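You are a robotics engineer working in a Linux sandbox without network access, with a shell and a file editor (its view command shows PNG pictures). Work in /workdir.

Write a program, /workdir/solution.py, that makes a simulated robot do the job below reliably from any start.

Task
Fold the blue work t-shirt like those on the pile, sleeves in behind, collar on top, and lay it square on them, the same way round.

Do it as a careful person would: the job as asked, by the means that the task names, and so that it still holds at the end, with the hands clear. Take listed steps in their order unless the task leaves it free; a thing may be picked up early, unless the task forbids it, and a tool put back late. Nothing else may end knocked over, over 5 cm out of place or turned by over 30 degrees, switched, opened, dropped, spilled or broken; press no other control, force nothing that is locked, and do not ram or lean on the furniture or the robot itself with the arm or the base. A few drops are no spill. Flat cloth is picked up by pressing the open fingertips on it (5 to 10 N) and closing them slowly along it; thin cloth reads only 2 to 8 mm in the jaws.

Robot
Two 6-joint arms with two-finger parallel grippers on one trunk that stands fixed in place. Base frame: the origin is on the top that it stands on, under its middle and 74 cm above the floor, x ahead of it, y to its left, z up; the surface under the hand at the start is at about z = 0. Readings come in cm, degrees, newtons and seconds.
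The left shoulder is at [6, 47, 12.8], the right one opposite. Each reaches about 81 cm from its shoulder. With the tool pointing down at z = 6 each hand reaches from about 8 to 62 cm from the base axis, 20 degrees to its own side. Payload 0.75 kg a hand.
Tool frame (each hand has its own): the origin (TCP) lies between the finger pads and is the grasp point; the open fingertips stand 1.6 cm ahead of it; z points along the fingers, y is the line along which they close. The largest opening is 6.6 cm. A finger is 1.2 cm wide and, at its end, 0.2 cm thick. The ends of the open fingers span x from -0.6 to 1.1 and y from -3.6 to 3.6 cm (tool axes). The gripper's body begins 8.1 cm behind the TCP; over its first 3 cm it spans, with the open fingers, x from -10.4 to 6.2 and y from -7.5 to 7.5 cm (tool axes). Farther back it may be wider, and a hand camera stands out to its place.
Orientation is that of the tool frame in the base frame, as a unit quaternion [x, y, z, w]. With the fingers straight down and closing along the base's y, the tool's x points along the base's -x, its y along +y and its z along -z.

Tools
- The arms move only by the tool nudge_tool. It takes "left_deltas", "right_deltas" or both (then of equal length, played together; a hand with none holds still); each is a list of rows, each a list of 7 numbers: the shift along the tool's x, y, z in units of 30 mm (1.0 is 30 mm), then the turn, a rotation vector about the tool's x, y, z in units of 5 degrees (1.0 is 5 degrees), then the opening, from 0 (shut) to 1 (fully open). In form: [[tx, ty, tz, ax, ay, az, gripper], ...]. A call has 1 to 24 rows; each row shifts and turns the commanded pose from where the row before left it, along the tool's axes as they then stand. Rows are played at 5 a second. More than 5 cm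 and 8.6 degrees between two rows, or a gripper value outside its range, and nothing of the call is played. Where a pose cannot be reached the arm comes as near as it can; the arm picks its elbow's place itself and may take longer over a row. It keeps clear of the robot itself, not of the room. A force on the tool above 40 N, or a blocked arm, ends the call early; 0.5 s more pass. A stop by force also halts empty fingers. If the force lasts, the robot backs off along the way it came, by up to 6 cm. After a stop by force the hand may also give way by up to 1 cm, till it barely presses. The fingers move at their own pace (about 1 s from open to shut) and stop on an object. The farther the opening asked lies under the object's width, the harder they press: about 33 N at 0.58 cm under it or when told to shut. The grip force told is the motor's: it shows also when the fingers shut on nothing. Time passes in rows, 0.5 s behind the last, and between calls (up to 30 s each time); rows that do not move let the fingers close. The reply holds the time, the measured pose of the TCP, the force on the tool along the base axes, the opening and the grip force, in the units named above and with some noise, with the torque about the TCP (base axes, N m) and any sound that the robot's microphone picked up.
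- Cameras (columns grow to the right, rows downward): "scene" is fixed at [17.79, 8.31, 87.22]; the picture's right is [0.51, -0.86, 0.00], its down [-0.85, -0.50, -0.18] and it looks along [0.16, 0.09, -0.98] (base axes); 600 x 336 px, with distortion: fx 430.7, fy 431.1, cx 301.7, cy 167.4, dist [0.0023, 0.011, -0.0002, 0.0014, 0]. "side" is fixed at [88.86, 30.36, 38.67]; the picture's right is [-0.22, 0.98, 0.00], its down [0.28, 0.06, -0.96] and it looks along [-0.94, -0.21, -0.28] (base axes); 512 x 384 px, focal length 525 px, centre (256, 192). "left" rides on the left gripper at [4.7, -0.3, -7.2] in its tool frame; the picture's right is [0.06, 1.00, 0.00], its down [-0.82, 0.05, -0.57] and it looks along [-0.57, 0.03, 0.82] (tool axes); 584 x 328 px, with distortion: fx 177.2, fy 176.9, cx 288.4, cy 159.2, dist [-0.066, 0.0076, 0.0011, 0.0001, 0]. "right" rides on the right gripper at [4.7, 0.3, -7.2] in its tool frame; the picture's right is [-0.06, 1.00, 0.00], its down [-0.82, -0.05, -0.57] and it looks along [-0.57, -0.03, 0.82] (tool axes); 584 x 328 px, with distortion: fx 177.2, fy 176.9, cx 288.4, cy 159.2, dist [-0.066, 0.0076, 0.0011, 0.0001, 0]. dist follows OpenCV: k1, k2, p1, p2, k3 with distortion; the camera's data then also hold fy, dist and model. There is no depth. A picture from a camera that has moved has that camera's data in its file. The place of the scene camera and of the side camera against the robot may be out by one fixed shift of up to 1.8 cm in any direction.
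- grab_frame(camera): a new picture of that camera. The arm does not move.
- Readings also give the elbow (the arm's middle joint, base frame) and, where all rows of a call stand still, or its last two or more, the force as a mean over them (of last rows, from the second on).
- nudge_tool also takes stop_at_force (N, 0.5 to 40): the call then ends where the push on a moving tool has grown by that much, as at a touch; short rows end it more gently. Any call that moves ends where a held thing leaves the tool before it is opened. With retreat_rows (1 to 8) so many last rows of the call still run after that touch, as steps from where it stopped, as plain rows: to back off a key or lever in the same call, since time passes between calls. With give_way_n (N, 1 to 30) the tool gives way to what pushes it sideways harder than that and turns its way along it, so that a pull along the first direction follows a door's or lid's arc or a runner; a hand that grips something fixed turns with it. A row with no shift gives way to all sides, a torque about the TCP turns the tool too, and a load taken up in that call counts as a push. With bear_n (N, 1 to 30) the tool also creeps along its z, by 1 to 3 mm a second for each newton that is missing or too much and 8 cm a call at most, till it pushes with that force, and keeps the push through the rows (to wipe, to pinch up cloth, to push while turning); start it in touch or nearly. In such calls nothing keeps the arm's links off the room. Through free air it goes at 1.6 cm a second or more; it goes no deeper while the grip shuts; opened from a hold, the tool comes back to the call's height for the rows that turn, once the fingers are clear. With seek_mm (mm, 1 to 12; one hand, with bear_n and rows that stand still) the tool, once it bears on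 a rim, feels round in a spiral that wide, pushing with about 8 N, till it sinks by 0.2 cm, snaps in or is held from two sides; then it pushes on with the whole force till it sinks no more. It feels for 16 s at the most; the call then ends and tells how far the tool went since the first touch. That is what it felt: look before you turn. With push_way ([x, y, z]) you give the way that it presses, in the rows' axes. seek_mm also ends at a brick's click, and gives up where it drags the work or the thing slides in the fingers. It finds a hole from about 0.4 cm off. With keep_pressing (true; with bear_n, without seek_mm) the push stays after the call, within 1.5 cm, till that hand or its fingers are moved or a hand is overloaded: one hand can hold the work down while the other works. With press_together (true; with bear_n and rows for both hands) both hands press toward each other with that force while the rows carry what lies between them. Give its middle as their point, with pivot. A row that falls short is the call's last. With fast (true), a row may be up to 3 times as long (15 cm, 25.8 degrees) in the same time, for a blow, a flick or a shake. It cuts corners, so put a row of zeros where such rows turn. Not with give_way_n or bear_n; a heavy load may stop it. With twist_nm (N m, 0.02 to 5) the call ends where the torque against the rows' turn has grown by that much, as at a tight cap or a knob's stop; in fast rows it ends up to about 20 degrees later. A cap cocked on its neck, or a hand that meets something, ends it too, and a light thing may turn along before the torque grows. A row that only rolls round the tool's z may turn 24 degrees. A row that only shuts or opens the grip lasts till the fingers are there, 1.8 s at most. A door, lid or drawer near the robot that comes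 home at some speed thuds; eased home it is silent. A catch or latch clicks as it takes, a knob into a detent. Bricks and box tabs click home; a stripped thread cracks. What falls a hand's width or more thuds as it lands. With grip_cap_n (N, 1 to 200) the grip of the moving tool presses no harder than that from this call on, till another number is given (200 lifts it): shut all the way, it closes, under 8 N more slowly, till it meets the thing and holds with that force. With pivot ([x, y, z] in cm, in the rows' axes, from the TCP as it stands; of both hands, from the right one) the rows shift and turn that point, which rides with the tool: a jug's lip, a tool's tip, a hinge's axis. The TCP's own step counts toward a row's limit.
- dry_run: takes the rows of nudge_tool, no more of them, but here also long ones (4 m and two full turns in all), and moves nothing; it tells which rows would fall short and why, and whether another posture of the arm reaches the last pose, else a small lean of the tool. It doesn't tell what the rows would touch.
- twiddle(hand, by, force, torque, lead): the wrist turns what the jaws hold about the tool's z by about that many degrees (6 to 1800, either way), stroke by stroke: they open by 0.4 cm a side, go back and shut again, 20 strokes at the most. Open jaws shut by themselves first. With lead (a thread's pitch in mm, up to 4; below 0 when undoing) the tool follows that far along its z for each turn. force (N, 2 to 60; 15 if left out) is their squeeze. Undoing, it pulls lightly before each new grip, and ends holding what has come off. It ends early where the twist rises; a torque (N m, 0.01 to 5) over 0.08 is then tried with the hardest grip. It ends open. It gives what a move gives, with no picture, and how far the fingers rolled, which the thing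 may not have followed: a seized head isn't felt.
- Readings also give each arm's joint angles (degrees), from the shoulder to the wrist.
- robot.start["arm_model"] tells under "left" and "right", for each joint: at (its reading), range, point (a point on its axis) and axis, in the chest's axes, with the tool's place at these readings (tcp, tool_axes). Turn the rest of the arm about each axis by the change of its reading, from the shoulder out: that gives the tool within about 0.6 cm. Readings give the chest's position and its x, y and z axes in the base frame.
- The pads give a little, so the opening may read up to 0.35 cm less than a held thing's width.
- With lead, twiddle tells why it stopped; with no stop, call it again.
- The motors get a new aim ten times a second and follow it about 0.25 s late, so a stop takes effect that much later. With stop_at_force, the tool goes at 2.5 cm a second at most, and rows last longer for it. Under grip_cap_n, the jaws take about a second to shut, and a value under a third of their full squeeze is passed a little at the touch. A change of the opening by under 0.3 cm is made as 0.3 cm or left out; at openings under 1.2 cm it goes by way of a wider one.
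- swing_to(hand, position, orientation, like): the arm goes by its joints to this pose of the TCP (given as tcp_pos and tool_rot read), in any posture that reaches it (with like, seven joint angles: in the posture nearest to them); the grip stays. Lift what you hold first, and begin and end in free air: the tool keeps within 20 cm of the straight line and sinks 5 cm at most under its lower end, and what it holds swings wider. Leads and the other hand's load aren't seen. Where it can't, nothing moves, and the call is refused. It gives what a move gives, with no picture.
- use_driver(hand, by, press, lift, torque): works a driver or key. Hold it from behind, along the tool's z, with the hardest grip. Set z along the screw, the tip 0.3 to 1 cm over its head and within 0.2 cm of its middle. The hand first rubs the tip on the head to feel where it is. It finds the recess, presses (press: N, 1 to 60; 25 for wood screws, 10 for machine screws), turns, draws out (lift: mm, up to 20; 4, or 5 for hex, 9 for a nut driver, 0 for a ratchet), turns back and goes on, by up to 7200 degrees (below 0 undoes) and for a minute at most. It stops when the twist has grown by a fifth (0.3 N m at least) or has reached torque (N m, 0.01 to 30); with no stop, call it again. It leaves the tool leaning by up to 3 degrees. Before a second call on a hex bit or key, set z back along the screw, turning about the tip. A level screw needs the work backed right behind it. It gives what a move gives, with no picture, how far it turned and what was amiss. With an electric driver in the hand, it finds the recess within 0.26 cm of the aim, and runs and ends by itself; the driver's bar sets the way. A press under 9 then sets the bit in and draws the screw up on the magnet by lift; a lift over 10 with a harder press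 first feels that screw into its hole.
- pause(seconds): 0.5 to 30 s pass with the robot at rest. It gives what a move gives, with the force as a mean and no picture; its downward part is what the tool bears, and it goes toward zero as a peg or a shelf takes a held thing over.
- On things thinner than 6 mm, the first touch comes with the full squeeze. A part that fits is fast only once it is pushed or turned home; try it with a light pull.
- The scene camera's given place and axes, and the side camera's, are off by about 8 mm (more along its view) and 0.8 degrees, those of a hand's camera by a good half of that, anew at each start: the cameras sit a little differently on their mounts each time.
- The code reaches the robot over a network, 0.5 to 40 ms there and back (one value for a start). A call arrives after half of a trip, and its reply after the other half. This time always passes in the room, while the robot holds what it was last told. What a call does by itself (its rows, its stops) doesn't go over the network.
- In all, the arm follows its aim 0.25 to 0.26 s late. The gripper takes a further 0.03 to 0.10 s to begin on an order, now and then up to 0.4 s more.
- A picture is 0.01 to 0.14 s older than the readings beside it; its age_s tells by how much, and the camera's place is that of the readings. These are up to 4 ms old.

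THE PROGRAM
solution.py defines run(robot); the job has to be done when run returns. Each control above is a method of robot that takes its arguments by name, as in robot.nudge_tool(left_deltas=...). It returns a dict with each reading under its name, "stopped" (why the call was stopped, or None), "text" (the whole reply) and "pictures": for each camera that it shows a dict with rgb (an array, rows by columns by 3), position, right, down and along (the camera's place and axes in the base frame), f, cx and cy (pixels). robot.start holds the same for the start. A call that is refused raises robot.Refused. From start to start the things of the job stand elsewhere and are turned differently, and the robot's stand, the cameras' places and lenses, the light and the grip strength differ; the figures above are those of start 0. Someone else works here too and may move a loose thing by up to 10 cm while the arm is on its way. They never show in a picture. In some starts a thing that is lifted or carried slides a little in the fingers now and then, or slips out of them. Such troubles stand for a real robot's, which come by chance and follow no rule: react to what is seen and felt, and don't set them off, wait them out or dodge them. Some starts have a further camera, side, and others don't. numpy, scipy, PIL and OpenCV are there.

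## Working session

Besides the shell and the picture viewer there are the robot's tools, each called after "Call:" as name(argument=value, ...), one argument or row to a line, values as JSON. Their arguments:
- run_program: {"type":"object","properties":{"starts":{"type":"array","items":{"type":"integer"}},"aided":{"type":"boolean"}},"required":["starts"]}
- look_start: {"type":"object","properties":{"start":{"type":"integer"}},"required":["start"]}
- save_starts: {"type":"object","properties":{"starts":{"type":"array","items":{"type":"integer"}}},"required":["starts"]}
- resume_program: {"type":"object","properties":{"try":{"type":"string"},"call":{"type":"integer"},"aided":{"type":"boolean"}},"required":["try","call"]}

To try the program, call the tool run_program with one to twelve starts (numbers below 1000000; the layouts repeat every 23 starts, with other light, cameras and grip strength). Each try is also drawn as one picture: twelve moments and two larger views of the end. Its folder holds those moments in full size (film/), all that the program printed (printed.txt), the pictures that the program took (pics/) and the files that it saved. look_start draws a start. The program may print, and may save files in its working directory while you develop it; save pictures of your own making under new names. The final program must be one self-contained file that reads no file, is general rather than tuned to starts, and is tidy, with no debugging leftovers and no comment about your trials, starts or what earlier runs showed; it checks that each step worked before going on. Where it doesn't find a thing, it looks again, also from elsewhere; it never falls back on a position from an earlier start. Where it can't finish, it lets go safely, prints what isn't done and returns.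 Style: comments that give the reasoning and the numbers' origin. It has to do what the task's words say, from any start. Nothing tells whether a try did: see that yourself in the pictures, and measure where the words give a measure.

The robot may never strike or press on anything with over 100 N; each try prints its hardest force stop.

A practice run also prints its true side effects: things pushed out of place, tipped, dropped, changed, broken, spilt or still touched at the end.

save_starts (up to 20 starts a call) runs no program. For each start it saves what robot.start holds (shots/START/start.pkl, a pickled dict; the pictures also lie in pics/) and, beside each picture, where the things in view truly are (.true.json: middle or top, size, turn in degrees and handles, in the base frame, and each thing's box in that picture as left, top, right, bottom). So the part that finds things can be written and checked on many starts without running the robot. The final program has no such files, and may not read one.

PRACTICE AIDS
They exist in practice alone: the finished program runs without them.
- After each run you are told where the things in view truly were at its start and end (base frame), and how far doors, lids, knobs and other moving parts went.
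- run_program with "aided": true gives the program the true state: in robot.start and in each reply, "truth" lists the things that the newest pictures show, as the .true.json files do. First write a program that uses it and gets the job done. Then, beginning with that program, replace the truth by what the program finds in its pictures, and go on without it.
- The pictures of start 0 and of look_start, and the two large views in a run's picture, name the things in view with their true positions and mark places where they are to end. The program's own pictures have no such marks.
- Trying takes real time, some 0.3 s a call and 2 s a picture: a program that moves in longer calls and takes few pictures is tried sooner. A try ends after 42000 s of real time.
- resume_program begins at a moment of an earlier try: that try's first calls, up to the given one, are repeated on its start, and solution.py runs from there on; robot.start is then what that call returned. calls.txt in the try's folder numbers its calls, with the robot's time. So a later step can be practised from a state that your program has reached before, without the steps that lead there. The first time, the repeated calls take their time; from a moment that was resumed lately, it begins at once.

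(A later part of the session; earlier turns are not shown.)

```bash
cd /workdir; sed -n 312,400p src/job.py
```

```text
        return found

    def hang_by_side(s, holds):
        """Lifts the shirt by one side and gives the span to hold it at. If that is not a side's length, P lets go."""
        s.arms.pinch(holds, gap=.9 if len(holds) == 1 else .75)
        span = s.stretch(46, s.middle(), 54, 50, 4, 66)
        if 49 < span < 64.7:
            return span - 1
        s.arms.release([P], up=4)

    def change_sides(s, span, surely):
        """Trails the hanging shirt out and takes it by its other side, unless that would put its back on top."""
        a, y, part = s.arms, s.middle(2), U < -8
        a.go(s.pair(22, y, 55, span), {'rows': 2}, *[s.pair(x, y, z, span) for x, z in ((44, 32), (62, 14), (70, 7))], step=4.9)
        a.check(BOTH)
        views = s.views([])
        plan = Plan(views, s.table, pile=s.pile)
        pose = plan.search(SHIRT.points[part], SHIRT.normals[part], range(-20, 21, 5), (np.multiply(SHOULDER_HOLD, [1, -1]), a.at(P)[:2], 12))
        pose, share = plan.fit_part(part, pose)
        pose, top_share = plan.fit_near(SHIRT, pose, -18, 5, 14)
        holds = side_holds(plan, pose, -1) if max(share, top_share) > .65 else None
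        note('other', plan, [placed(pose, SHIRT.corners)], [p[:2] for p in (holds or {}).values()], pose=pose, share=share, top=top_share, surely=surely)  # DBG
        if holds and not (surely or s.sees_print(views, pose)):
            return span
        back = min(s.far_edge() - 5, 64)
        a.go(s.pair((70 + back) / 2, y, 11, span - 1), s.pair(back, y, 9, span - 2), s.pair(back, y, 3.5, span - 4), step=6)
        a.release(BOTH if holds else [P])
        return holds and s.hang_by_side(holds)

    def lay(s, span):
        a, y, ends = s.arms, s.middle(), np.array([13.5, 10.5])
        a.go(s.pair(66, y, 52, span), {'rows': 2}, step=5)
        a.check(BOTH)
        last = min(span - 1.5, 61)
        ways = ((39, 33, 0), (19, 11, .5), (5, 3, 1), (0, 2.2, 1))
        aside = np.clip(y, last / 2 - 31.1, 32.3 - last / 2) - y
        a.go(*[s.pair(ends + x, y + share * aside, z, span + share * (last - span)) for x, z, share in ways], step=4.9)
        a.release(BOTH)

    def lay_from_corner(s):
        a, by_sleeve, stale = s.arms, False, False
        while True:
            s.mind_time()
            span = s.take_tail()
            if span < DIAGONAL or stale:
                a.release([N], up=4)
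                s.mirror()
                by_sleeve = stale = False
                continue
            if by_sleeve:
                s.mirror()
            shoulder, chest_up = s.trail(span)
            if shoulder is None:
                tip = s.free_tip()
                by_sleeve, stale = tip is not None, tip is None
                if by_sleeve:
                    s.lift(P, tip)
                continue
            span, by_sleeve = s.hang_by_side({P: shoulder}), False
            if span and not chest_up:
                span = s.change_sides(span, surely=False)
            if span:
                return s.lay(span)

    def mind_time(s):
        if s.arms.last['time'] > PATIENCE:
            raise Stopped('the shirt has not come to lie flat in time')

    def find_flat(s, views):
        """Plan and fit of the shirt, mirrored so that, if it lies open, its collar is toward +y."""
        found = []
        for _ in range(2):
            plan = Plan(views, s.table, pile=s.pile)
            hem, hem_share, top, top_share = find_open(plan)
            found.append((plan, hem if hem_share > .75 else None, top if top_share > .75 else None, hem_share + top_share))
            if plan.area > 1500:  # DBG
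                ink = find_print(plan, hem); note('laid' + 'b' * (len(found) - 1), plan, [placed(top, SHIRT.points[V < 30]), placed(hem, SHIRT.points[V > 35])], hem=hem, top=top, shares=[hem_share, top_share], ink=[] if ink is None else local(hem, ink[:2]), near=[edge_at(plan, hem, -1, v) for v in (37, 55)])  # DBG
            if plan.area < 1800:
                return plan, None, None
            if found[-1][3] > max(1.75, found[0][3] - .01) or found[-1][3] > found[0][3]:
                return found[-1][:3]
            s.mirror(views)
        return found[0][:3]

    def spread(s, views):
        retaken = 0
        while True:
            plan, hem, top = s.find_flat(views)
            pose = top if hem is None else hem
```

```bash
cd /workdir; cat src/vision.py src/sight.py
```

```text
import cv2, numpy as np
from scipy.optimize import least_squares
from scipy.spatial.transform import Rotation as Rot
from scipy import ndimage

UNSEEN, TABLE, CLOTH, BEYOND = 0, 1, 2, 3
PLATES = np.array([[6., 47.], [6., -47.]])
PLATE_HALF = 10.2
PX = 4.
MAP_X, MAP_Y = (-26., 82.), (-100., 100.)
GRID = np.stack(np.meshgrid(np.arange(*MAP_X, 1 / PX), np.arange(*MAP_Y, 1 / PX), indexing='ij'), -1)

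def unit(v):
    v = np.asarray(v, float)
    return v / np.maximum(np.linalg.norm(v, axis=-1, keepdims=True), 1e-9)
def heading(deg):
    return np.stack([np.cos(np.radians(deg)), np.sin(np.radians(deg))], -1)
def angle(v):
    return float(np.degrees(np.arctan2(v[1], v[0])))
def cell(p):
    return (np.asarray(p, float)[..., :2] - [MAP_X[0], MAP_Y[0]]) * PX
def sample(image, p, order=0):
    return ndimage.map_coordinates(image, np.moveaxis(cell(p), -1, 0), order=order, mode='constant')

class View:
    def __init__(s, picture, side):
        s.flip = np.array([1., side, 1.])
        s.pos = np.array(picture['position'], float) * s.flip
        s.axes = np.array([picture[k] for k in ('right', 'down', 'along')], float) * s.flip
        s.focal = np.array([picture['f'], picture.get('fy', picture['f'])])
        s.centre = np.array([picture['cx'], picture['cy']])
        s.dist = np.array(picture.get('dist', np.zeros(5)), float)
        rgb = cv2.GaussianBlur(np.asarray(picture['rgb'], np.float32), (0, 0), .7) + 3
        patch = s.read(rgb, GRID[cell([5, 0]).astype(int)[0]:cell([48, 0]).astype(int)[0]:4, 220:580:4], 0).reshape(-1, 3)
        patch = patch[patch.min(1) > 0]
        light = patch.sum(1)
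        white = np.median(patch[light >= .8 * np.percentile(light, 95)], 0)
        s.rgb = rgb / white
        smooth = cv2.GaussianBlur(s.rgb, (0, 0), .8)
        blue, green = np.log(smooth[..., 2] / smooth[..., 0]), np.log(smooth[..., 1] / smooth[..., 0])
        light = s.rgb.mean(2)
        s.label = np.full(light.shape, UNSEEN, np.uint8)
        s.label[(blue < -.17) & (light > .15)] = BEYOND
        s.label[blue > .22] = CLOTH
        s.label[(blue > .22) & (green > .5)] = BEYOND
        s.label[(light > .64) & (np.abs(blue) < .17)] = TABLE
        s.edges = {k: s.outline(k) for k in (TABLE, CLOTH)}
    def mirror(s):
        s.pos, s.axes = s.pos * [1, -1, 1], s.axes * [1, -1, 1]
    def pixel(s, p, z):
        q = (np.concatenate([p[..., :2], np.full_like(p[..., :1], z)], -1) - s.pos) @ s.axes.T
        xy = q[..., :2] / np.maximum(q[..., 2:], 1e-3)
        r = (xy * xy).sum(-1, keepdims=True)
        px = xy * (1 + s.dist[0] * r + s.dist[1] * r * r) * s.focal + s.centre
        return np.where(r < 6, px, -99).astype(np.float32)
    def read(s, image, p, z, how=cv2.INTER_LINEAR):
        return cv2.remap(image, s.pixel(p, z), None, how)
    def rays(s, px):
        K = np.array([[s.focal[0], 0, s.centre[0]], [0, s.focal[1], s.centre[1]], [0, 0, 1]])
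        xy = cv2.undistortPoints(px.reshape(-1, 1, 2).astype(float), K, s.dist).reshape(-1, 2)
        return np.c_[xy, np.ones(len(xy))]
    def outline(s, kind):
        """Border of one kind: ray of each point, ray of a neighbour along the border and outside it, and what lies outside"""
        soft = cv2.GaussianBlur((s.label == kind).astype(np.float32), (0, 0), 1.2)
        gx, gy = cv2.Sobel(soft, cv2.CV_32F, 1, 0, scale=1 / 8), cv2.Sobel(soft, cv2.CV_32F, 0, 1, scale=1 / 8)
        inside = (soft > .5).astype(np.uint8)
        rim = inside > cv2.erode(inside, np.ones((3, 3), np.uint8))
        rim[:4], rim[-4:], rim[:, :4], rim[:, -4:] = 0, 0, 0, 0
        v, u = np.nonzero(rim & (np.hypot(gx, gy) > .15))
        if not len(v): v, u = np.array([5]), np.array([5])
        g = np.c_[gx[v, u], gy[v, u]]
        out = -unit(g)
        px = np.c_[u, v] + out * ((soft[v, u] - .5) / np.maximum(np.linalg.norm(g, axis=1), .1))[:, None]
        beyond = ndimage.map_coordinates(s.label, (px + 3.5 * out).T[::-1], order=0, mode='nearest')
        return s.rays(px), s.rays(px + out[:, ::-1] * [1, -1]), s.rays(px + out), beyond
    def ground(s, rays, z, nudge=np.zeros(6)):
        d = rays @ s.axes @ Rot.from_rotvec(np.radians(nudge[:3])).as_matrix().T
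        o = s.pos + nudge[3:]
        return o[:2] + d[:, :2] * ((o[2] - z) / np.maximum(-d[:, 2], .05))[:, None]
    def border(s, kind, z, nudge=np.zeros(6)):
        rays, along, out, beyond = s.edges[kind]
        p = s.ground(rays, z, nudge)
        t = unit(s.ground(along, z, nudge) - p)
        n = t[:, ::-1] * [1, -1]
        return p, n * np.sign(((s.ground(out, z, nudge) - p) * n).sum(1))[:, None], beyond
    def settle(s, nudge):
        s.axes, s.pos = s.axes @ Rot.from_rotvec(np.radians(nudge[:3])).as_matrix().T, s.pos + nudge[3:]

SIDES = np.array([[1., 0], [-1, 0], [0, 1], [0, -1]])
SIDE_FROM = (44., 0., 40., 40.)
OCTAGON = heading(np.array([-135., -90, -45, 0, 45, 90, 135]))

def mode(values, width):
    v = np.sort(values)
    count = np.searchsorted(v, v + width) - np.arange(len(v))
    i = count.argmax()
    return float(np.median(v[i:i + count[i]])), int(count[i])

def register(views, spreads, table=None):
    """Correct the views' poses by the base plates and the table's edges."""
    fixed = table is not None
    table = np.array(table, float) if fixed else np.full(4, np.nan)
    x = np.zeros((len(views), 6))
    for gate in (6., 4., 2.5, 1.2, .7):
        found, seen = [], [[] for _ in SIDES]
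        for i, v in enumerate(views):
            p, n, beyond = v.border(TABLE, .2, x[i])
            close = np.linalg.norm(p - v.pos[:2], axis=1) < 1.7 * v.pos[2]
            for centre in PLATES:
                for normal in OCTAGON:
                    d = p - centre
                    ok = close & (beyond == UNSEEN) & (n @ normal < -.95) & (np.abs(d @ [normal[1], -normal[0]]) < 3.2 + gate) & (np.abs(d @ normal - PLATE_HALF) < gate)
                    if ok.sum() >= 4:
                        middle, count = mode(d[ok] @ normal, 1.)
                        ok &= np.abs(d @ normal - middle) < .6
                        found.append((i, v.edges[TABLE][0][ok], normal, centre @ normal + PLATE_HALF, None, min(1, count / 15)))
            for k, normal in enumerate(SIDES):
                ok = close & (beyond == BEYOND) & (n @ normal > .96) & (p @ normal > SIDE_FROM[k])
                if fixed:
                    ok &= np.abs(p @ normal - table[k]) < 2 * gate
                if ok.sum() >= 25:
                    middle, count = mode(p[ok] @ normal, gate)
                    ok &= np.abs(p @ normal - middle) < gate
                    if count >= 25:
                        found.append((i, v.edges[TABLE][0][ok], normal, None, k, 1.5))
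                        seen[k].append(middle)
        if not fixed:
            table = np.array([np.median(m) if m else np.nan for m in seen])
        found = [(i, rays[::max(1, len(rays) // 25)], *rest) for i, rays, *rest in found]
        def residuals(z):
            nudges, sides = z[:-4].reshape(-1, 6), z[-4:]
            r = [((views[i].ground(rays, .2, nudges[i]) @ normal) - (at if k is None else sides[k])) * weight / .15 / np.sqrt(len(rays))
                 for i, rays, normal, at, k, weight in found]
            return np.concatenate(r + [(nudges / spreads).ravel(), (sides - np.nan_to_num(table)) * (20 if fixed else .01)])
        z = least_squares(residuals, np.r_[x.ravel(), np.nan_to_num(table)], loss='soft_l1', max_nfev=8).x
        x = z[:-4].reshape(-1, 6)
        if not fixed:
            table = np.where(np.isnan(table), np.nan, z[-4:])
    for v, nudge in zip(views, x):
        v.settle(nudge)
    for i, v in enumerate(views):
        v.nudge = x[i]
        v.marks = (sum(f[0] == i and f[4] is None for f in found), sum(f[0] == i and f[4] is not None for f in found))
    return table
SCENE_SPREAD = np.array([.7, .7, .7, 1.2, 1.2, 1.6])
HAND_SPREAD = np.array([3., 3., 3., .6, .6, .6])
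from vision import *

class Outline:
    """A closed pattern outline as points 1 cm apart with outward normals. Axes: across the shirt, and toward its collar."""
    def __init__(s, half):
        half = np.array(half, float) * [1, -1]
        s.corners = np.r_[half, half[::-1] * [-1, 1]]
        points, normals = [], []
        for a, b in zip(s.corners, np.roll(s.corners, -1, 0)):
            n = int(round(np.linalg.norm(b - a)))
            points += [a + (b - a) * (k + .5) / n for k in range(n)]
            normals += [unit(b - a)[::-1] * [-1, 1]] * n
        s.points, s.normals = np.array(points), np.array(normals)
        s.u, s.v = s.points[:, 0], -s.points[:, 1]

TOP = [(0, 1.8), (4, 1.4), (7.3, 0), (8.8, 1.6)]
LENGTH, HALF_BODY, HALF_FOLDED, FOLDED_LENGTH = 65., 23.5, 14., 35.4
SHIRT = Outline(TOP + [(20.3, 6), (36.5, 17), (28, 28.5), (23.7, 25.5), (HALF_BODY, LENGTH)])
PILE = Outline(np.array(TOP + [(HALF_FOLDED, 4.2), (13.2, FOLDED_LENGTH)]) - [0, FOLDED_LENGTH / 2])
PILE_TOP = 5.9

def turned(p, deg):
    c, s = heading(deg)
    return np.asarray(p, float) @ np.array([[c, s], [-s, c]])
def placed(pose, p):
    return turned(p, pose[2]) + pose[:2]
def local(pose, p):
    return turned(np.asarray(p, float) - pose[:2], -pose[2])
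def spot(pose, u, v):
    return placed(pose, [u, -v])
def wrap(deg, turn=360):
    return (deg + turn / 2) % turn - turn / 2
def mirrored(pose):
    return np.array([pose[0], -pose[1], wrap(180 - pose[2])])
def signed_distance(mask):
    inside, outside = (cv2.distanceTransform(m.astype(np.uint8), cv2.DIST_L2, 5) for m in (mask, ~mask))
    return cv2.GaussianBlur(np.where(mask, .5 - inside, outside - .5) / PX, (0, 0), 1.)
def filled(polygon):
    mask = np.zeros(GRID.shape[:2], np.uint8)
    cv2.fillPoly(mask, [np.round(cell(polygon)[:, ::-1] * 16).astype(np.int32)], 1, shift=4)
    return mask > 0
PILE_DISTANCE = signed_distance(filled(PILE.corners + [25, 0]))
def from_pile(pose, p):
    q = cell(local(pose, p) + [25, 0])
    return ndimage.map_coordinates(PILE_DISTANCE, np.moveaxis(q, -1, 0), order=1, mode='nearest')

class Plan:
    """The cloth at one height, seen from above and merged from all views."""
    def __init__(s, views, table, z=.4, pile=None, hanging=False):
        s.views = views
        vote, weight, free = (np.zeros(GRID.shape[:2], np.float32) for _ in range(3))
        s.rgb, colour_weight = np.zeros((*GRID.shape[:2], 3), np.float32), vote + 1e-6
        for v in views:
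            says = cv2.GaussianBlur(np.float32([0, -1, 1, -1])[v.label], (0, 0), .7)
            says = v.read(says, GRID, z)
            if pile is not None:
                rim = placed(pile, PILE.corners * 1.1)
                shadow = np.r_[rim, v.pos[:2] + (rim - v.pos[:2]) * v.pos[2] / (v.pos[2] - PILE_TOP - 1)]
                says[filled(cv2.convexHull(shadow.astype(np.float32))[:, 0])] = 0
            sharp = (v.focal[0] * v.pos[2] / (((GRID - v.pos[:2])**2).sum(-1) + v.pos[2]**2))**3
            vote, weight, free = vote + says * sharp, weight + np.abs(says) * sharp, np.minimum(free, says)
            s.rgb += v.read(v.rgb, GRID, z) * (np.abs(says) * sharp)[..., None]
            colour_weight += np.abs(says) * sharp
        s.rgb /= colour_weight[..., None]
        far, _, left, right = np.nan_to_num(table, nan=99) - .7
        x, y = GRID[..., 0], GRID[..., 1]
        top = (x < min(far, 70)) & (x > 1.5) & (y < left) & (y > -right) & (np.hypot(x, y) > 5)
        s.known = top & (weight > .3)
        cloth = s.known & (vote > 0)
        if hanging:
            cloth &= free > -.5
        cloth = ndimage.binary_fill_holes(cv2.morphologyEx(cloth.astype(np.uint8), cv2.MORPH_OPEN, np.ones((3, 3), np.uint8)))
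        parts, count = ndimage.label(cloth)
        sizes = np.bincount(parts.ravel(), minlength=2)[1:] / PX**2
        s.cloth = np.isin(parts, 1 + np.flatnonzero(sizes > max(15, .15 * sizes.max())))
        s.known |= s.cloth
        s.area = s.cloth.sum() / PX**2
        s.evidence = np.where(s.cloth, 1., np.where(s.known, -1., 0.)).astype(np.float32)
        nearest = ndimage.distance_transform_edt(~s.known, return_distances=False, return_indices=True)
        s.distance = signed_distance(s.cloth[tuple(nearest)]).clip(-99, 99)
        s.slope = np.gradient(cv2.GaussianBlur(s.distance, (0, 0), 2.), 1 / PX)
        s.trusted = cv2.erode(s.known.astype(np.uint8), np.ones((3, 3), np.uint8))

    def search(s, points, normals, turns, anchor=None, solid=None):
        """Pose at which cloth lies just inside the given outline points and none just outside."""
        step, reach = int(PX), int(np.linalg.norm(points, axis=1).max()) + 5
        coarse = cv2.GaussianBlur(s.evidence, (0, 0), 2.)[::step, ::step]
        best = -np.inf, None
        for turn in turns:
            kernel = np.zeros((2 * reach + 1,) * 2, np.float32)
            for offset in (-3, -1.2, 1.2, 3):
                np.add.at(kernel, tuple(np.round(turned(points + offset * normals, turn) + reach).astype(int).T), -np.sign(offset) / 4 / len(points))
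            if solid is not None:
                np.add.at(kernel, tuple(np.round(turned(solid, turn) + reach).astype(int).T), 1 / len(solid))
            score = cv2.filter2D(coarse, -1, kernel, borderType=cv2.BORDER_CONSTANT)
            if anchor is not None:
                point, at, slack = anchor
                score -= .1 * (np.linalg.norm(GRID[::step, ::step] + turned(point, turn) - at, axis=-1) / slack)**2
            i = np.unravel_index(score.argmax(), score.shape)
            if score[i] > best[0]:
                best = score[i], np.r_[GRID[::step, ::step][i], turn]
        return best[1]

    def fit(s, points, normals, pose, weights=1.):
        """Refine a pose; also gives the share of the points in view that lie within 1 cm of the cloth's edge."""
        pose, middle = np.array(pose, float), np.average(points, 0, np.ones(len(points)) * weights)
        for gate in (3, 3, 2, 2, 1.5, 1, 1, .7, .7, .7):
            p, n, pivot = placed(pose, points), turned(normals, pose[2]), placed(pose, middle)
            miss, seen = sample(s.distance, p, 1), sample(s.trusted, p) * weights
            facing = (np.stack([sample(g, p, 1) for g in s.slope], -1) * n).sum(1) > .6
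            w = seen * facing / (1 + (miss / gate)**2)**2
            arm = p - pivot
            J = np.c_[n, np.radians(arm[:, 0] * n[:, 1] - arm[:, 1] * n[:, 0])]
            move = np.linalg.solve(J.T @ (J * w[:, None]) + np.diag([.5, .5, .02]), -J.T @ (w * miss))
            pose[2] += move[2]
            pose[:2] = pivot + move[:2] - turned(middle, pose[2])
        return pose, float((seen * facing * (np.abs(miss) < 1)).sum() / max(seen.sum(), .6 * np.sum(np.ones(len(points)) * weights)))

    def fit_near(s, outline, pose, u, v, radius):
        return s.fit(outline.points, outline.normals, pose, np.exp(-(np.hypot(outline.u - u, outline.v - v) / radius)**4))

    def fit_part(s, part, pose):
        return s.fit(SHIRT.points[part], SHIRT.normals[part], pose)

    def traces(s, pose, part):
        """Share of a part of the pattern that lies within 1 cm of an edge in view."""
        p = placed(pose, SHIRT.points[part])
        return float((sample(s.trusted, p) * (np.abs(sample(s.distance, p, 1)) < 1)).mean())

    def rim(s, start, direction):
        """Where the cloth ends, going from start in this direction (degrees): the median of three rays 1 cm apart."""
        steps = np.arange(0, 60, .1)
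        rays = start + np.arange(-1, 2)[:, None, None] * heading(direction + 90) + steps[:, None] * heading(direction)
        outside = sample(s.distance, rays, 1) >= 0
        outside[:, -1] = True
        return start + np.median(steps[outside.argmax(1)]) * heading(direction)

    def ink(s, within):
        """Places of the white and of the yellow lettering."""
        red, blue = s.rgb[..., 0], s.rgb[..., 2]
        inked = within & (red > 1.6 * np.median(red[within]))
        yellow = inked & (red > 1.15 * blue)
        return GRID[inked & (blue > 1.25 * np.median(blue[within]))], GRID[yellow]

def find_pile(views, table, guess=None, top=PILE_TOP):
    plan = Plan(views, table, top)
    solid = np.mgrid[-12:12.1:2, -14:16.1:2].reshape(2, -1).T * [1, -1]
    if guess is None:
        pose = plan.search(PILE.points, PILE.normals, range(0, 360, 6), solid=solid)
        white, yellow = plan.ink(plan.cloth & (from_pile(pose, GRID) < -4))
        if len(white) and len(yellow) and local(pose, white.mean(0))[1] < local(pose, yellow.mean(0))[1]:
            pose[2] += 180
    else:
        pose = plan.search(PILE.points, PILE.normals, guess[2] + np.arange(-48, 49, 6), (np.zeros(2), guess[:2], 10), solid)
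    for gate in (4, 2, 1.2):
        rims, weights = [], []
        for v in views:
            rays, _, _, beyond = v.edges[TABLE]
            p = np.stack([v.ground(rays, z) for z in np.linspace(.6, top - .4, 4)])
            ok = (np.abs(from_pile(pose, p).min(0)) < gate) & (beyond == CLOTH)
            rims.append(p[:, ok])
            weights.append(np.full(ok.sum(), v.focal[0] / np.linalg.norm(v.pos - [*pose[:2], 0]) / 5))
        rims, weights = np.concatenate(rims, 1), np.concatenate(weights)
        if len(weights) < 40:
            return None
        pose = least_squares(lambda q: from_pile(q, rims).min(0) * weights, pose, loss='cauchy', f_scale=.4, diff_step=1e-3, x_scale=[1, 1, 4]).x
    pose[2] = wrap(pose[2])
    inside = sample(plan.evidence, placed(pose, solid))
    return pose if (inside > 0).mean() > .25 and (inside < 0).mean() < .17 else None
```

```bash
cd /workdir; cat src/arms.py src/shove.py src/dbg.py src/xp.py; ls tools; cat solution.py
```

```text
from sight import *
import time  # DBG
from dbg import *  # DBG

P, N = 'P', 'N'
BOTH = (P, N)
SIGN = {P: 1, N: -1}
SHOULDER = {h: np.array([6., 47. * SIGN[h], 12.8]) for h in BOTH}
UPPER, FORE, HAND = 30.58, 30.0, 19.97
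DOWN = Rot.from_quat([0, 1, 0, 0])
OUT = 'outward'
MIRROR = np.array([1, -1, 1, -1, 1, 1, -1])
TILTS = np.arange(-30., 135., .5)

class Stopped(Exception):
    """A step has not gone as planned."""

def azimuth(hand, p):
    return angle(np.asarray(p[:2]) - SHOULDER[hand][:2])

def radius(hand, p):
    return np.linalg.norm(np.asarray(p)[..., :2] - SHOULDER[hand][:2], axis=-1)

def leant(lean):
    """The turn that swings fingers from straight down toward lean (degrees along x and y)."""
    return Rot.from_rotvec(np.asarray(lean, float) @ [[0, -1, 0], [1, 0, 0]], degrees=True)

def posture(hand, q, ease):
    """The orientation of pose q, tilted outward as far as the reach needs; None if nothing reaches."""
    out = heading(azimuth(hand, q))
    turns = leant(TILTS[:, None] * out) * (leant(q[5:]) * Rot.from_euler('z', q[3], degrees=True) * DOWN)
    fingers = turns.apply([0, 0, 1])
    wrist = q[:3] - HAND * fingers - SHOULDER[hand]
    r, d = np.linalg.norm(wrist[:, :2], axis=1), np.linalg.norm(wrist, axis=1)
    c = np.clip(d, 5, UPPER + FORE - 1e-6)
    upper = np.arctan2(r, wrist[:, 2]) - np.arccos((UPPER**2 + c * c - FORE**2) / (2 * UPPER * c))
    fore = upper + np.pi - np.arccos((UPPER**2 + FORE**2 - c * c) / (2 * UPPER * FORE))
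    ahead = (unit(wrist[:, :2]) * fingers[:, :2]).sum(1)
    aside = np.abs((unit(wrist[:, :2]) * fingers[:, 1::-1]) @ [1, -1])
    under = ahead * np.cos(fore) - fingers[:, 2] * np.sin(fore) + .5 * aside
    bend = np.degrees(np.arccos(np.clip(ahead * np.sin(fore) + fingers[:, 2] * np.cos(fore), -1, 1)))
    ok = (d < 59.6) & (under > .2) & (bend < 120) & (np.degrees(upper) < 79) & (wrist[:, :2] @ out > 5)
    if not ok.any():
        return None
    cost = np.abs(TILTS) + 3 * np.maximum(d - ease, 0)**2 + .05 * np.maximum(35 - bend, 0)**2
    return turns[int(np.argmin(np.where(ok, cost, np.inf)))]

def can_pinch(hand, p):
    return 16 < radius(hand, p[:2]) < 69.5 and np.linalg.norm(p[:2]) > 9.4 and p[0] > 5

def stance(hand, p, along, wish=0., about=0.):
    """Twist, pitch and lean that put both fingertips level on p and close them as nearly along `along` as the reach allows."""
    a = azimuth(hand, p)
    shy = 40 * SIGN[hand] * (np.linalg.norm(p[:2]) < 16)
    for off in (shy + wrap(along - a - 90 - shy, 180)) * np.linspace(1, 0, 10):
        for pitch in np.arange(wish, 33 if off else 60):
            lean = pitch * heading(a + off)
            if np.linalg.norm(p - HAND * leant(lean).apply([0, 0, -1]) - SHOULDER[hand]) < 58.6:
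                return a + off + about, pitch, lean
    raise Stopped('a spot is out of reach')

class Arms:
    """pose = x, y, z, twist, grip, lean along x, lean along y, in the mirrored frame"""
    def __init__(s, robot):
        s.robot, s.side, s.last = robot, 1, robot.start
        s.name = {P: 'left', N: 'right'}
        s.pose, s.rot = {}, {}
        for h in BOTH:
            s.sync(h)
    def swap(s):
        s.side = -s.side
        s.name, s.rot = ({P: d[N], N: d[P]} for d in (s.name, s.rot))
        s.pose = {P: s.pose[N] * MIRROR, N: s.pose[P] * MIRROR}
    def mirror(s, p):
        return np.array(p, float) * [1, s.side, 1]
    def mirror_turn(s, turn):
        return Rot.from_quat(turn.as_quat() * [s.side, 1, s.side, 1])
    def at(s, h):
        return s.mirror(s.last[s.name[h] + '_tcp_pos'])
    def opening(s, h):
        return s.last[s.name[h] + '_opening']
    def holds(s, h):
        return s.pose[h][4] == 0 and s.opening(h) > .08
    def check(s, hands):
        if not all(s.holds(h) for h in hands):
            raise Stopped('the shirt has slipped out')
    def sync(s, h):
        s.rot[h] = Rot.from_quat(s.last[s.name[h] + '_tool_rot'])
        x, y, z, w = (s.mirror_turn(s.rot[h]) * DOWN.inv()).as_quat()
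        a = azimuth(h, s.at(h))
        twist = a + wrap(2 * np.degrees(np.arctan2(z, w)) - a)
        s.pose[h] = np.r_[s.at(h), twist, min(1., s.opening(h) / 6.6) if s.opening(h) > 1.6 else 0., 0., 0.]
    def reachable(s, h, q, ease):
        q = q.copy()
        q[3] = np.clip(q[3], azimuth(h, q) - 160, azimuth(h, q) + 160)
        for _ in range(120):
            turn = posture(h, q, ease)
            if turn is not None:
                return q, s.mirror_turn(turn)
            d = q[:3] - SHOULDER[h]
            q[:3] += -.3 * unit(d) if np.linalg.norm(d) > 62 else .3 * unit(d * [1, 1, 0])
        raise Stopped('a pose is out of reach')
    def go(s, *ways, step=9., ease=56.):
        hands = [h for h in BOTH if any(h in w for w in ways)]
        cur = {h: s.pose[h].copy() for h in hands}
        rows, poses, fast = {h: [] for h in hands}, [], False
        pos, rot = {h: s.pose[h][:3].copy() for h in hands}, {h: s.rot[h] for h in hands}
        for w in ways:
            goal = {h: cur[h].copy() for h in hands}
            for h in hands:
                for i, v in enumerate(w.get(h, ())):
                    if v is not None:
                        goal[h][i] = azimuth(h, goal[h]) if v is OUT else v
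            n = w.get('rows') or int(np.ceil(max(1, *[np.linalg.norm(goal[h][:3] - cur[h][:3]) / w.get('step', step) for h in hands])))
            for k in range(1, n + 1):
                aim = {h: s.reachable(h, cur[h] + (goal[h] - cur[h]) * k / n, w.get('ease', ease)) for h in hands}
                if k == n: [log('   clipped', h, rr(goal[h][:3]), rr(aim[h][0][:3])) for h in hands if np.linalg.norm(aim[h][0][:3] - goal[h][:3]) > .5]  # DBG
                turn = {h: (rot[h].inv() * aim[h][1]).as_rotvec() for h in hands}
                parts = int(np.ceil(max(1, *[max(np.degrees(np.linalg.norm(turn[h])) / 22, np.linalg.norm(aim[h][0][:3] - pos[h]) / 14) for h in hands])))
                shift = {h: (aim[h][0][:3] - pos[h]) / parts for h in hands}
                for _ in range(parts):
                    for h in hands:
                        rv = turn[h] / parts
                        rows[h].append([float(v) for v in (*rot[h].inv().apply(s.mirror(shift[h])) / 3, *np.degrees(rv) / 5, np.clip(aim[h][0][4], 0, 1))])
                        fast |= bool(np.linalg.norm(shift[h]) > 4.95 or np.degrees(np.linalg.norm(rv)) > 8.5)
                        pos[h], rot[h] = pos[h] + shift[h], rot[h] * Rot.from_rotvec(rv)
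                    poses.append({h: (np.r_[pos[h], aim[h][0][3:]], rot[h]) for h in hands})
            cur = goal
        for i in range(0, len(poses), 24):
            try:
                s.last = s.robot.nudge_tool(**{s.name[h] + '_deltas': rows[h][i:i + 24] for h in hands}, fast=fast)
            except s.robot.Refused as refusal:
                raise Stopped(str(refusal))
            for h, (q, turn) in poses[min(i + 24, len(poses)) - 1].items():
                s.pose[h], s.rot[h] = q, turn
            log_move(s, hands, len(poses))  # DBG
            if s.last['stopped'] or 'out of reach' in s.last['text']:
                for h in hands:
                    s.sync(h)
                raise Stopped(s.last['stopped'] or 'a row fell short')
    def pinch(s, spots, gap=.9, z=0., above=10., least=.08):
        """spots: hand -> (x, y, closing direction)"""
        for deeper in (0, .2, .35):
            def at(share, up=0.):
                way = {}
                for h, (x, y, *how) in spots.items():
                    twist, pitch, lean = stance(h, np.array([x, y, z + 1]), *how)
                    press = min(.8, radius(h, [x, y]) / 50) + deeper
                    way[h] = [x, y, z + up + heading(pitch) @ [1.8, .7] - press, twist, gap * share, *lean]
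                return way
            def shut(*shares):
                return [{**at(share), 'rows': 1} for share in shares]
            try:
                s.go(at(1, 2.5 if deeper else above), at(1, 2.5), {**at(1), 'rows': 2}, *shut(*np.linspace(1, 0, 2 + round(5 * gap)), 0, 0), ease=58.8)
            except Stopped as why:
                if 'left the tool' not in str(why):
                    raise
                s.go(*shut(0, 0, 0), ease=58.8)
            spots = {h: place for h, place in spots.items() if s.opening(h) <= (least if deeper < .3 else .08)}
            if not spots:
                return
            s.release(spots, up=2)
        raise Stopped('the pinch is empty')
    def release(s, hands, gap=.45, up=12):
        """Open, and draw back along the fingers."""
        fingers = {h: s.mirror(s.rot[h].apply([0, 0, 1])) for h in hands}
        def back(by, rise=0.):
            return {h: [*(s.pose[h][:3] - by * fingers[h] + [0, 0, rise]), None, gap] for h in hands}
        s.go({**back(.1), 'rows': 1}, {**back(.5), 'rows': 3}, back(min(up, 4)), *[back(4, up - 4)] * int(up > 4), step=4.5, ease=58.8)
from arms import *
from scipy.spatial import cKDTree

GYRATION = 178.
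FACES = np.array([14.2, 18.4, 14.2, 18.4])
SHOVES = np.array([[(face, offset, skew, length) for length in range(0, 43, 2)]
                   for face, most in enumerate((11, 9, 11, 2)) for offset in (-11, -9, -5, -2, 0, 2, 5, 9, 11) if abs(offset) <= most
                   for skew in (-18, -9, 0, 9, 18)], float)
RIM = np.array([(14.5 * a, 19 * b) for a in np.linspace(-1, 1, 6) for b in np.linspace(-1, 1, 7) if max(abs(a), abs(b)) == 1])

def shoved(pose, shove, share=1.):
    """The pile's pose after this share of a shove, the point that is touched, and the inward direction there."""
    face, offset, skew, length = np.moveaxis(shove, -1, 0)
    depth = FACES[face.astype(int)]
    turn = np.degrees(-(depth * np.sin(np.radians(skew)) + offset * np.cos(np.radians(skew))) / GYRATION * length * share)
    inward = pose[2] + 90 * face
    middle = pose[:2] + (length * share * np.sinc(turn / 360))[..., None] * heading(inward + skew + turn / 2)
    touch = middle - depth[..., None] * heading(inward + turn) + offset[..., None] * heading(inward + turn + 90)
    return np.concatenate([middle, (pose[2] + turn)[..., None]], -1), touch, inward + turn

def misfit(pose, goal, slack):
    return np.abs(wrap(pose - goal) / slack).max(-1)

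class Route:
    """What it costs, in shoves, to take the pile from anywhere to one goal."""
    def __init__(s, goal, slack, table, from_cloth, lean):
        s.goal, s.slack, s.lean, s.edges = goal, slack, lean, np.nan_to_num(table, nan=99)
        mast, plates = np.linalg.norm(GRID, axis=-1), np.min([radius(h, GRID) for h in BOTH], 0)
        s.pile_room = np.min([from_cloth - 1, mast - 7.5, plates - 12.5], 0).astype(np.float32)
        s.hand_room = np.min([from_cloth - 4.5, mast - 11, plates - 19], 0).astype(np.float32)
        s.limit = np.minimum(s.edges - [13, 9, 14, 14], [50, 99, max(57, goal[1] + 3), 99])
        s.tightest = min(0, sample(s.pile_room, placed(goal, RIM)).min() - 1)
        last = s.moves(goal, -1)[0]
        last[:, 3] *= 1.3
        before = np.concatenate([s.moves(node[:3], -1)[0] + [0, 0, 0, node[3]] for node in s.thinned(last, [3, 3, 12])] + [last])
        s.tree = cKDTree(s.scaled(np.r_[[[*goal, 1]], last, s.thinned(before, [1, 1, 4])]))

    @staticmethod
    def thinned(nodes, cell_size):
        nodes = nodes[np.argsort(nodes[:, 3])]
        return nodes[np.unique(np.round(nodes[:, :3] / cell_size) @ [1e6, 1e3, 1], return_index=True)[1]]

    def scaled(s, nodes):
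        return np.c_[wrap(nodes[:, :3] - s.goal) / [1, 1, 4], nodes[:, 3]]

    def moves(s, pose, sense, lenient=0.):
        """The shoves that start (sense 1) or end (-1) at this pose: their other ends and costs, the shoves, and the hands that can do them."""
        def room(image, p):
            q = cell(p).astype(np.float32)[..., ::-1]
            return cv2.remap(image, q.reshape(len(q), -1, 2).copy(), None, cv2.INTER_NEAREST).reshape(q.shape[:-1])
        now, touch, inward = shoved(pose, SHOVES, sense)
        into, across = heading(inward), heading(now[..., 2])[..., None, :]
        clear = room(s.pile_room, now[..., None, :2] + RIM[:, :1] * across + RIM[:, 1:] * across[..., ::-1] * [-1, 1]).min(-1)
        hand = touch - 3 * into
        wrist = touch - (1 + HAND * np.sin(np.radians(s.lean))) * into
        free = (clear > min(s.tightest, clear[0, 0] - .5) - lenient) & (room(s.hand_room, hand) > -lenient / 2) & (room(s.hand_room, wrist) > -1.5)
        free &= (now[..., :2] @ SIDES.T < np.maximum(s.limit, SIDES @ pose[:2] + 1) + lenient).all(-1)
        free &= (touch @ SIDES.T + 3.3 * np.abs(into[..., ::-1] @ SIDES.T) < s.edges - .5).all(-1)
        able = []
        for h in BOTH:
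            outward = (unit(wrist - SHOULDER[h][:2]) * into).sum(-1).clip(0, 1)
            able.append(free & (radius(h, wrist) < 57 + 6 * outward + lenient / 2) & ((hand[..., 0] > 12) | (hand[..., 1] * SIGN[h] > 0)))
        able = np.logical_and.accumulate(able, -1)
        ok = able.any(0) & (SHOVES[..., 3] > 0)
        _, _, skew, length = SHOVES[ok].T
        return np.c_[now[ok], 1 + .008 * length + .0006 * np.abs(skew) * (length + 10)], SHOVES[ok], able[:, ok].T

    def next_shove(s, pose, barred=()):
        """The best shove from here and the hand for it; None if none helps."""
        def to_go(ends):
            near = misfit(ends[:, :3], s.goal, s.slack)
            return np.minimum(s.tree.query(s.scaled(ends * [1, 1, 1, 0]), p=1)[0], np.where(near < .9, 2.5 * near**2, np.inf))
        best = np.inf, None
        for lenient in (0, 2):
            ends, shoves, able = s.moves(pose, 1, lenient)
            if len(ends):
                costs = ends[:, 3] + to_go(ends) + .5 * lenient + 9 * np.isin(shoves[:, 0], barred)
                k = costs.argmin()
                if costs[k] < best[0]:
                    touch = shoved(pose, shoves[k], .5)[1]
                    best = costs[k], (shoves[k], min((h for h, ok in zip(BOTH, able[k]) if ok), key=lambda h: radius(h, touch)))
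        return best[1]
import time, os, pickle, numpy as np, cv2
import sight as S
LOG=open('log.txt','a',buffering=1); T0=time.time()
try: ST=int(os.getcwd().split('start')[-1].split('_')[0])
except ValueError: ST=0
LOOKS=[]
def log(*a): LOG.write(' '.join(map(str,a))+'\n')
def rr(v,n=1): return np.round(np.array(v,float),n).tolist()
def log_move(s,hands,n):
    L=s.last
    log(f"t={L['time']} w={time.time()-T0:.0f} n={n}", *[f"{h}{rr(s.pose[h][[0,1,2,3]])} t{np.degrees(np.arccos(np.clip(-s.rot[h].apply([0,0,1])[2],-1,1))):.0f} e{rr(s.at(h)-s.pose[h][:3])} F{rr(s.mirror(L[s.name[h]+'_contact_force']),0)} o{s.opening(h)}" for h in hands])
    ex=[l for l in L['text'].split('\n') if l.strip() and (not l.startswith(('left','right','time','chest','stops so')) or 'reach' in l)]
    if ex: log('    >>',ex)
def remember(job,replies):
    tr={}
    for r in replies:
        for t in r.get('truth',[]):
            if t['name'].startswith('blue'): tr['tee']=t
            elif t['name'].startswith('folded'): tr['slab%d'%min(2,t['centre'][2]//2)]=t
    LOOKS.append(dict(cams=[list(r['pictures'])[0] for r in replies],side=job.arms.side,truth=tr,table=job.table,pile=job.pile,pose={h:q.copy() for h,q in job.arms.pose.items()},tag=None))
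    pickle.dump(LOOKS,open('looks.pkl','wb'))
    if 'tee' in tr: t=tr['tee']; log('  # truth',{k:t[k] for k in ('centre','own_corners','neck','lies_open','top_z','corners') if k in t})
    if len(replies)>1: log('  # slabs',job.arms.side,[tr[k]['centre']+[tr[k].get('yaw')] for k in sorted(tr) if k!='tee'])
def draw(plan,lines=(),dots=(),truth=None,side=1):
    im=np.clip(plan.rgb*300,0,255).astype(np.uint8)[:,:,::-1].copy(); im=cv2.resize(im,None,fx=2,fy=2,interpolation=cv2.INTER_CUBIC)
    C=lambda p:(S.cell(np.array(p,float))[...,::-1]*2+.5).round().astype(np.int32)
    for x in range(0,70,10):
        for y in range(-80,81,10): cv2.circle(im,tuple(C([x,y]).tolist()),3 if x*y==0 else 1,(90,90,90),-1)
    for l,c in zip(lines,[(0,0,255),(0,200,0),(0,160,255),(255,0,255)]*3): cv2.polylines(im,[C(l)],False,c,1,cv2.LINE_AA)
    for d in dots: cv2.circle(im,tuple(C(d).tolist()),4,(0,255,255),-1)
    if truth and 'tee' in truth:
        for k in truth['tee']['own_corners']+[truth['tee']['neck']]: cv2.circle(im,tuple(C([k[0],k[1]*side]).tolist()),3,(255,0,255),-1)
    return im[::-1,::-1]
def note(tag,plan,lines=(),dots=(),**kw):
    L=LOOKS[-1]; L['tag']=tag; pickle.dump(LOOKS,open('looks.pkl','wb'))
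    log('  #',len(LOOKS)-1,tag,{k:rr(v,2) for k,v in kw.items()},'area',round(plan.area),'dots',rr(dots))
    cv2.imwrite(f'v{len(LOOKS)-1:02d}_{tag}.jpg',draw(plan,lines,dots,L['truth'],L['side']))
def snap(job,tag,cams=('scene','side')):
    rs=[]
    for c in cams:
        try: rs.append(job.robot.grab_frame(camera=c))
        except job.robot.Refused: pass
    remember(job,rs); LOOKS[-1]['tag']=tag; pickle.dump(LOOKS,open('looks.pkl','wb')); log('  #',len(LOOKS)-1,tag)
def robot_time(job): return job.arms.last['time']
from job import *
import job as J, pickle
def setup(robot, run='025'):
    L = [l for l in pickle.load(open(f'/workdir/keep/{run}_start{ST}/looks.pkl', 'rb')) if l['tag'] == 'ready'][0]
    job = Job(robot); a = job.arms
    if L['side'] < 0: a.swap()
    for h in BOTH: a.pose[h], a.rot[h] = a.reachable(h, np.array(LOOKOUT[h], float), 56)
    views = job.shoot(BOTH); job.table = L['table']
    register(views, np.array([SCENE_SPREAD] + [HAND_SPREAD] * 2), job.table)
    job.scene, job.pile, job.home = copy.copy(views[0]), L['pile'], L['pile']
    job.fetch_pile = lambda views, pose: (job.refind_pile(views), views)[1]
    return job
def pat(job, u, v, z, gap=0., hand=P):
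    a = job.arms; p = spot(job.neck, u, v)
    def at(h): return {hand: [*p, PILE_TOP + h, OUT, gap, 0, 0]}
    a.go(at(16), at(8), {**at(z), 'step': 2}, {'rows': 3}, ease=58.5)
    snap(job, 'press', ('side',))
    a.go(at(10), ease=58.5)
def run(robot):
    job = setup(robot)
    job.script = [(.8,-3.5,2.5,0), (.8,-3.5,5,0), (.8,-3.5,0,2.5), (0,-1.5,5,0), (.8,-3.5,3.5,0)]
    job.lay_on_pile(*job.take_doubled(np.array([38., -4, -22])))
    log(job.flaw(job.views()))
    pat(job, 11.5, 32.5, 1.6, .6)
    log(job.flaw(job.views()))
both.sh
cl.py
cl2.py
ear.py
ed.py
ev.py
fitpush.py
geo.py
heaps.py
hg.py
hm.py
lay.py
lg.py
lk.py
lobes.py
m1.py
m2.py
m3.py
mk_lobes.py
mock.py
mock2.py
mock3.py
nk.py
nt.py
off.py
ov.py
ov2.py
ov3.py
pe.py
ps.py
pst.py
pz.py
rp.py
sh.py
slab.py
sm.py
st.py
syn.py
t_back.py
t_ink.py
t_lobe.py
t_pile.py
t_r.py
t_reg.py
t_tip.py
tsh.py
uf.py
vk.py
vs.py
vw.py
import sys; sys.path.insert(0,'/workdir/src')
from xp import *
```

```bash
cd /workdir; for d in keep/024_* keep/025_*; do echo "== $d"; grep -E "# [0-9]+ (done|far|doubled) |# lay" $d/log.txt | sed -E "s/'(pile|raw|top|pose|left|right)': \[[^]]*\],? ?//g; s/area.*//" | cut -c1-170 | tail -6; done | head -130
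```

```text
== keep/024_start46
== keep/024_start47
  # 10 doubled {'share': 1.0, 'length': 33.56, 'ink': [-0.49, -17.76, 1.22], } 
  # 12 doubled {'share': 1.0, 'length': 33.47, 'ink': [-0.33, -17.75, 1.18], } 
  # 16 done {'neck': [1.66, -0.63, -2.66], 'beyond': [0.51, 0.01, -4.12, 0.2]} 
== keep/024_start48
  # 8 doubled {'share': 0.94, 'length': 35.65, 'ink': [0.76, -19.49, -0.61], } 
  # 12 doubled {'share': 0.94, 'length': 35.6, 'ink': [0.67, -19.39, -0.63], } 
  # 16 done {'neck': [0.83, -0.89, -1.91], 'beyond': [21.86, -0.27, -5.19, 66.65]} 
== keep/024_start49
== keep/024_start50
== keep/024_start51
== keep/024_start52
== keep/024_start55
  # 10 doubled {'share': 1.0, 'length': 33.71, 'ink': [-1.38, -17.48, 4.18], } 
  # 14 doubled {'share': 1.0, 'length': 33.59, 'ink': [-1.42, -17.46, 4.32], } 
  # 18 done {'neck': [-4.22, 0.8, 5.22], 'beyond': [1.89, 0.0, -2.05, -1.19]} 
== keep/024_start56
  # 16 doubled {'share': 1.0, 'length': 34.62, 'ink': [0.24, -17.67, -0.7], } 
  # 20 doubled {'share': 1.0, 'length': 34.52, 'ink': [0.23, -17.69, -0.51], } 
  # 24 done {'neck': [2.21, 0.6, -3.74], 'beyond': [3.15, -0.34, -3.05, -1.39]} 
== keep/024_start58
  # 8 doubled {'share': 0.81, 'length': 34.22, 'ink': [-0.09, -18.42, 2.23], } 
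  # 12 doubled {'share': 0.81, 'length': 34.15, 'ink': [-0.14, -18.4, 2.18], } 
  # 16 done {'neck': [-0.68, -0.27, 1.94], 'beyond': [0.61, 0.05, -5.33, -1.13]} 
== keep/024_start60
  # 9 doubled {'share': 1.0, 'length': 35.14, 'ink': [0.98, -18.61, 1.74], } 
  # 12 doubled {'share': 1.0, 'length': 35.17, 'ink': [0.91, -18.55, 1.58], } 
  # 16 done {'neck': [1.06, -0.49, -3.03], 'beyond': [1.61, 0.38, -6.79, -0.67]} 
== keep/024_start62
  # 6 doubled {'share': 1.0, 'length': 34.45, 'ink': [0.66, -18.03, 0.96], } 
  # 9 doubled {'share': 1.0, 'length': 34.2, 'ink': [0.78, -18.05, 1.0], } 
  # 13 done {'neck': [3.13, 0.82, -1.38], 'beyond': [4.23, -0.11, -3.47, -0.88]} 
  # 32 doubled {'share': 1.0, 'length': 35.34, 'ink': [0.17, -18.47, 3.56], } 
  # 37 doubled {'share': 1.0, 'length': 35.24, 'ink': [0.15, -18.44, 3.41], } 
  # 41 done {'neck': [-0.05, 0.99, -0.39], 'beyond': [1.38, 0.89, -2.65, -1.35]} 
== keep/025_start69
  # 10 doubled {'share': 0.97, 'length': 34.84, 'ink': [0.7, -18.4, 2.66], } 
  # lay 0 False (8, 8) [0.8, -3.5]
  # 14 far {'reach': [13.31, 13.86], 'neck': [35.77, 42.11, 6.88]} 
  # lay 1 True (8, 8) [0.8, -3.5]
  # 18 far {'reach': [13.2, 14.34], 'neck': [35.77, 42.11, 6.88]} 
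  # 19 done {'off': [-0.62, -0.89, -1.19], 'beyond': [0.16, 0.23, -6.61, -1.55]} 
== keep/025_start70
  # 10 doubled {'share': 1.0, 'length': 35.51, 'ink': [-0.31, -18.51, -1.47], } 
  # 13 doubled {'share': 1.0, 'length': 35.41, 'ink': [-0.25, -18.48, -1.14], } 
== keep/025_start71
  # 28 far {'reach': [14.82, 14.16], 'neck': [38.57, 41.43, -8.52]} 
  # lay 1 True (8, 36) [0.8, -3.5]
  # 32 far {'reach': [15.46, 14.41], 'neck': [38.57, 41.43, -8.52]} 
  # lay 2 True (8, 36) [-1.5, -3.5]
  # 36 far {'reach': [14.36, 13.42], 'neck': [38.57, 41.43, -8.52]} 
  # 37 done {'off': [-1.28, 1.81, 10.44], 'beyond': [-1.37, 0.65, -4.05, -0.07]} 
== keep/025_start72
  # 16 doubled {'share': 1.0, 'length': 36.05, 'ink': [1.16, -19.52, -0.84], } 
  # 19 doubled {'share': 1.0, 'length': 35.88, 'ink': [1.2, -19.44, -0.68], } 
== keep/025_start73
== keep/025_start76
  # 20 doubled {'share': 1.0, 'length': 34.73, 'ink': [-0.32, -18.45, 0.23], } 
  # lay 0 True (8, 8) [0.8, -3.5]
  # 24 far {'reach': [13.0, 14.47], 'neck': [38.38, 41.97, 2.83]} 
  # lay 1 False (8, 8) [0.8, -3.5]
  # 28 far {'reach': [13.3, 15.01], 'neck': [38.38, 41.97, 2.83]} 
  # 29 done {'off': [-0.59, 0.02, -2.27], 'beyond': [0.54, 0.53, -0.13, -1.29]} 
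== keep/025_start78
  # 11 doubled {'share': 0.81, 'length': 33.71, 'ink': [-0.98, -18.04, 0.5], } 
  # 13 doubled {'share': 0.81, 'length': 33.6, 'ink': [-1.55, -18.0, -2.41], } 
  # 23 doubled {'share': 1.0, 'length': 36.38, 'ink': [0.58, -18.97, 3.85], } 
  # 26 doubled {'share': 0.97, 'length': 36.32, 'ink': [0.52, -18.97, 3.66], } 
== keep/025_start81
  # 15 far {'reach': [14.71, 13.4], 'neck': [38.28, 43.45, 0.14]} 
  # lay 1 True (8, 8) [0.8, -3.5]
  # 19 far {'reach': [15.2, 14.65], 'neck': [38.28, 43.45, 0.14]} 
  # lay 2 True (8, 8) [-1.1, -3.9]
  # 23 far {'reach': [13.96, 14.4], 'neck': [38.28, 43.45, 0.14]} 
  # 24 done {'off': [0.68, -0.7, -0.41], 'beyond': [0.1, -0.98, -3.83, -0.08]} 
== keep/025_start82
== keep/025_start86
  # 12 doubled {'share': 1.0, 'length': 34.98, 'ink': [0.74, -18.41, -1.03], } 
  # lay 0 True (8, 36) [0.8, -3.5]
  # 16 far {'reach': [14.07, 13.68], 'neck': [36.65, 43.54, 1.81]} 
  # lay 1 False (8, 36) [0.8, -3.5]
  # 20 far {'reach': [13.78, 13.93], 'neck': [36.65, 43.54, 1.81]} 
  # 21 done {'off': [1.59, -0.52, -9.33], 'beyond': [-0.93, -0.07, -4.53, 0.3]} 
== keep/025_start87
  # 12 doubled {'share': 0.94, 'length': 34.75, 'ink': [-0.47, -18.08, -1.88], } 
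  # lay 0 False (8, 36) [0.8, -3.5]
  # 16 far {'reach': [14.27, 14.11], 'neck': [35.9, 42.12, 1.79]} 
  # lay 1 True (8, 36) [0.8, -3.5]
  # 20 far {'reach': [14.63, 15.07], 'neck': [35.9, 42.12, 1.79]} 
  # 21 done {'off': [-0.77, -0.29, -6.7], 'beyond': [0.61, -0.62, -3.7, -0.14]} 
== keep/025_start91
  # 9 doubled {'share': 0.92, 'length': 34.47, 'ink': [0.25, -18.26, 3.14], } 
  # 12 doubled {'share': 0.92, 'length': 34.36, 'ink': [0.05, -18.25, 2.73], } 
```

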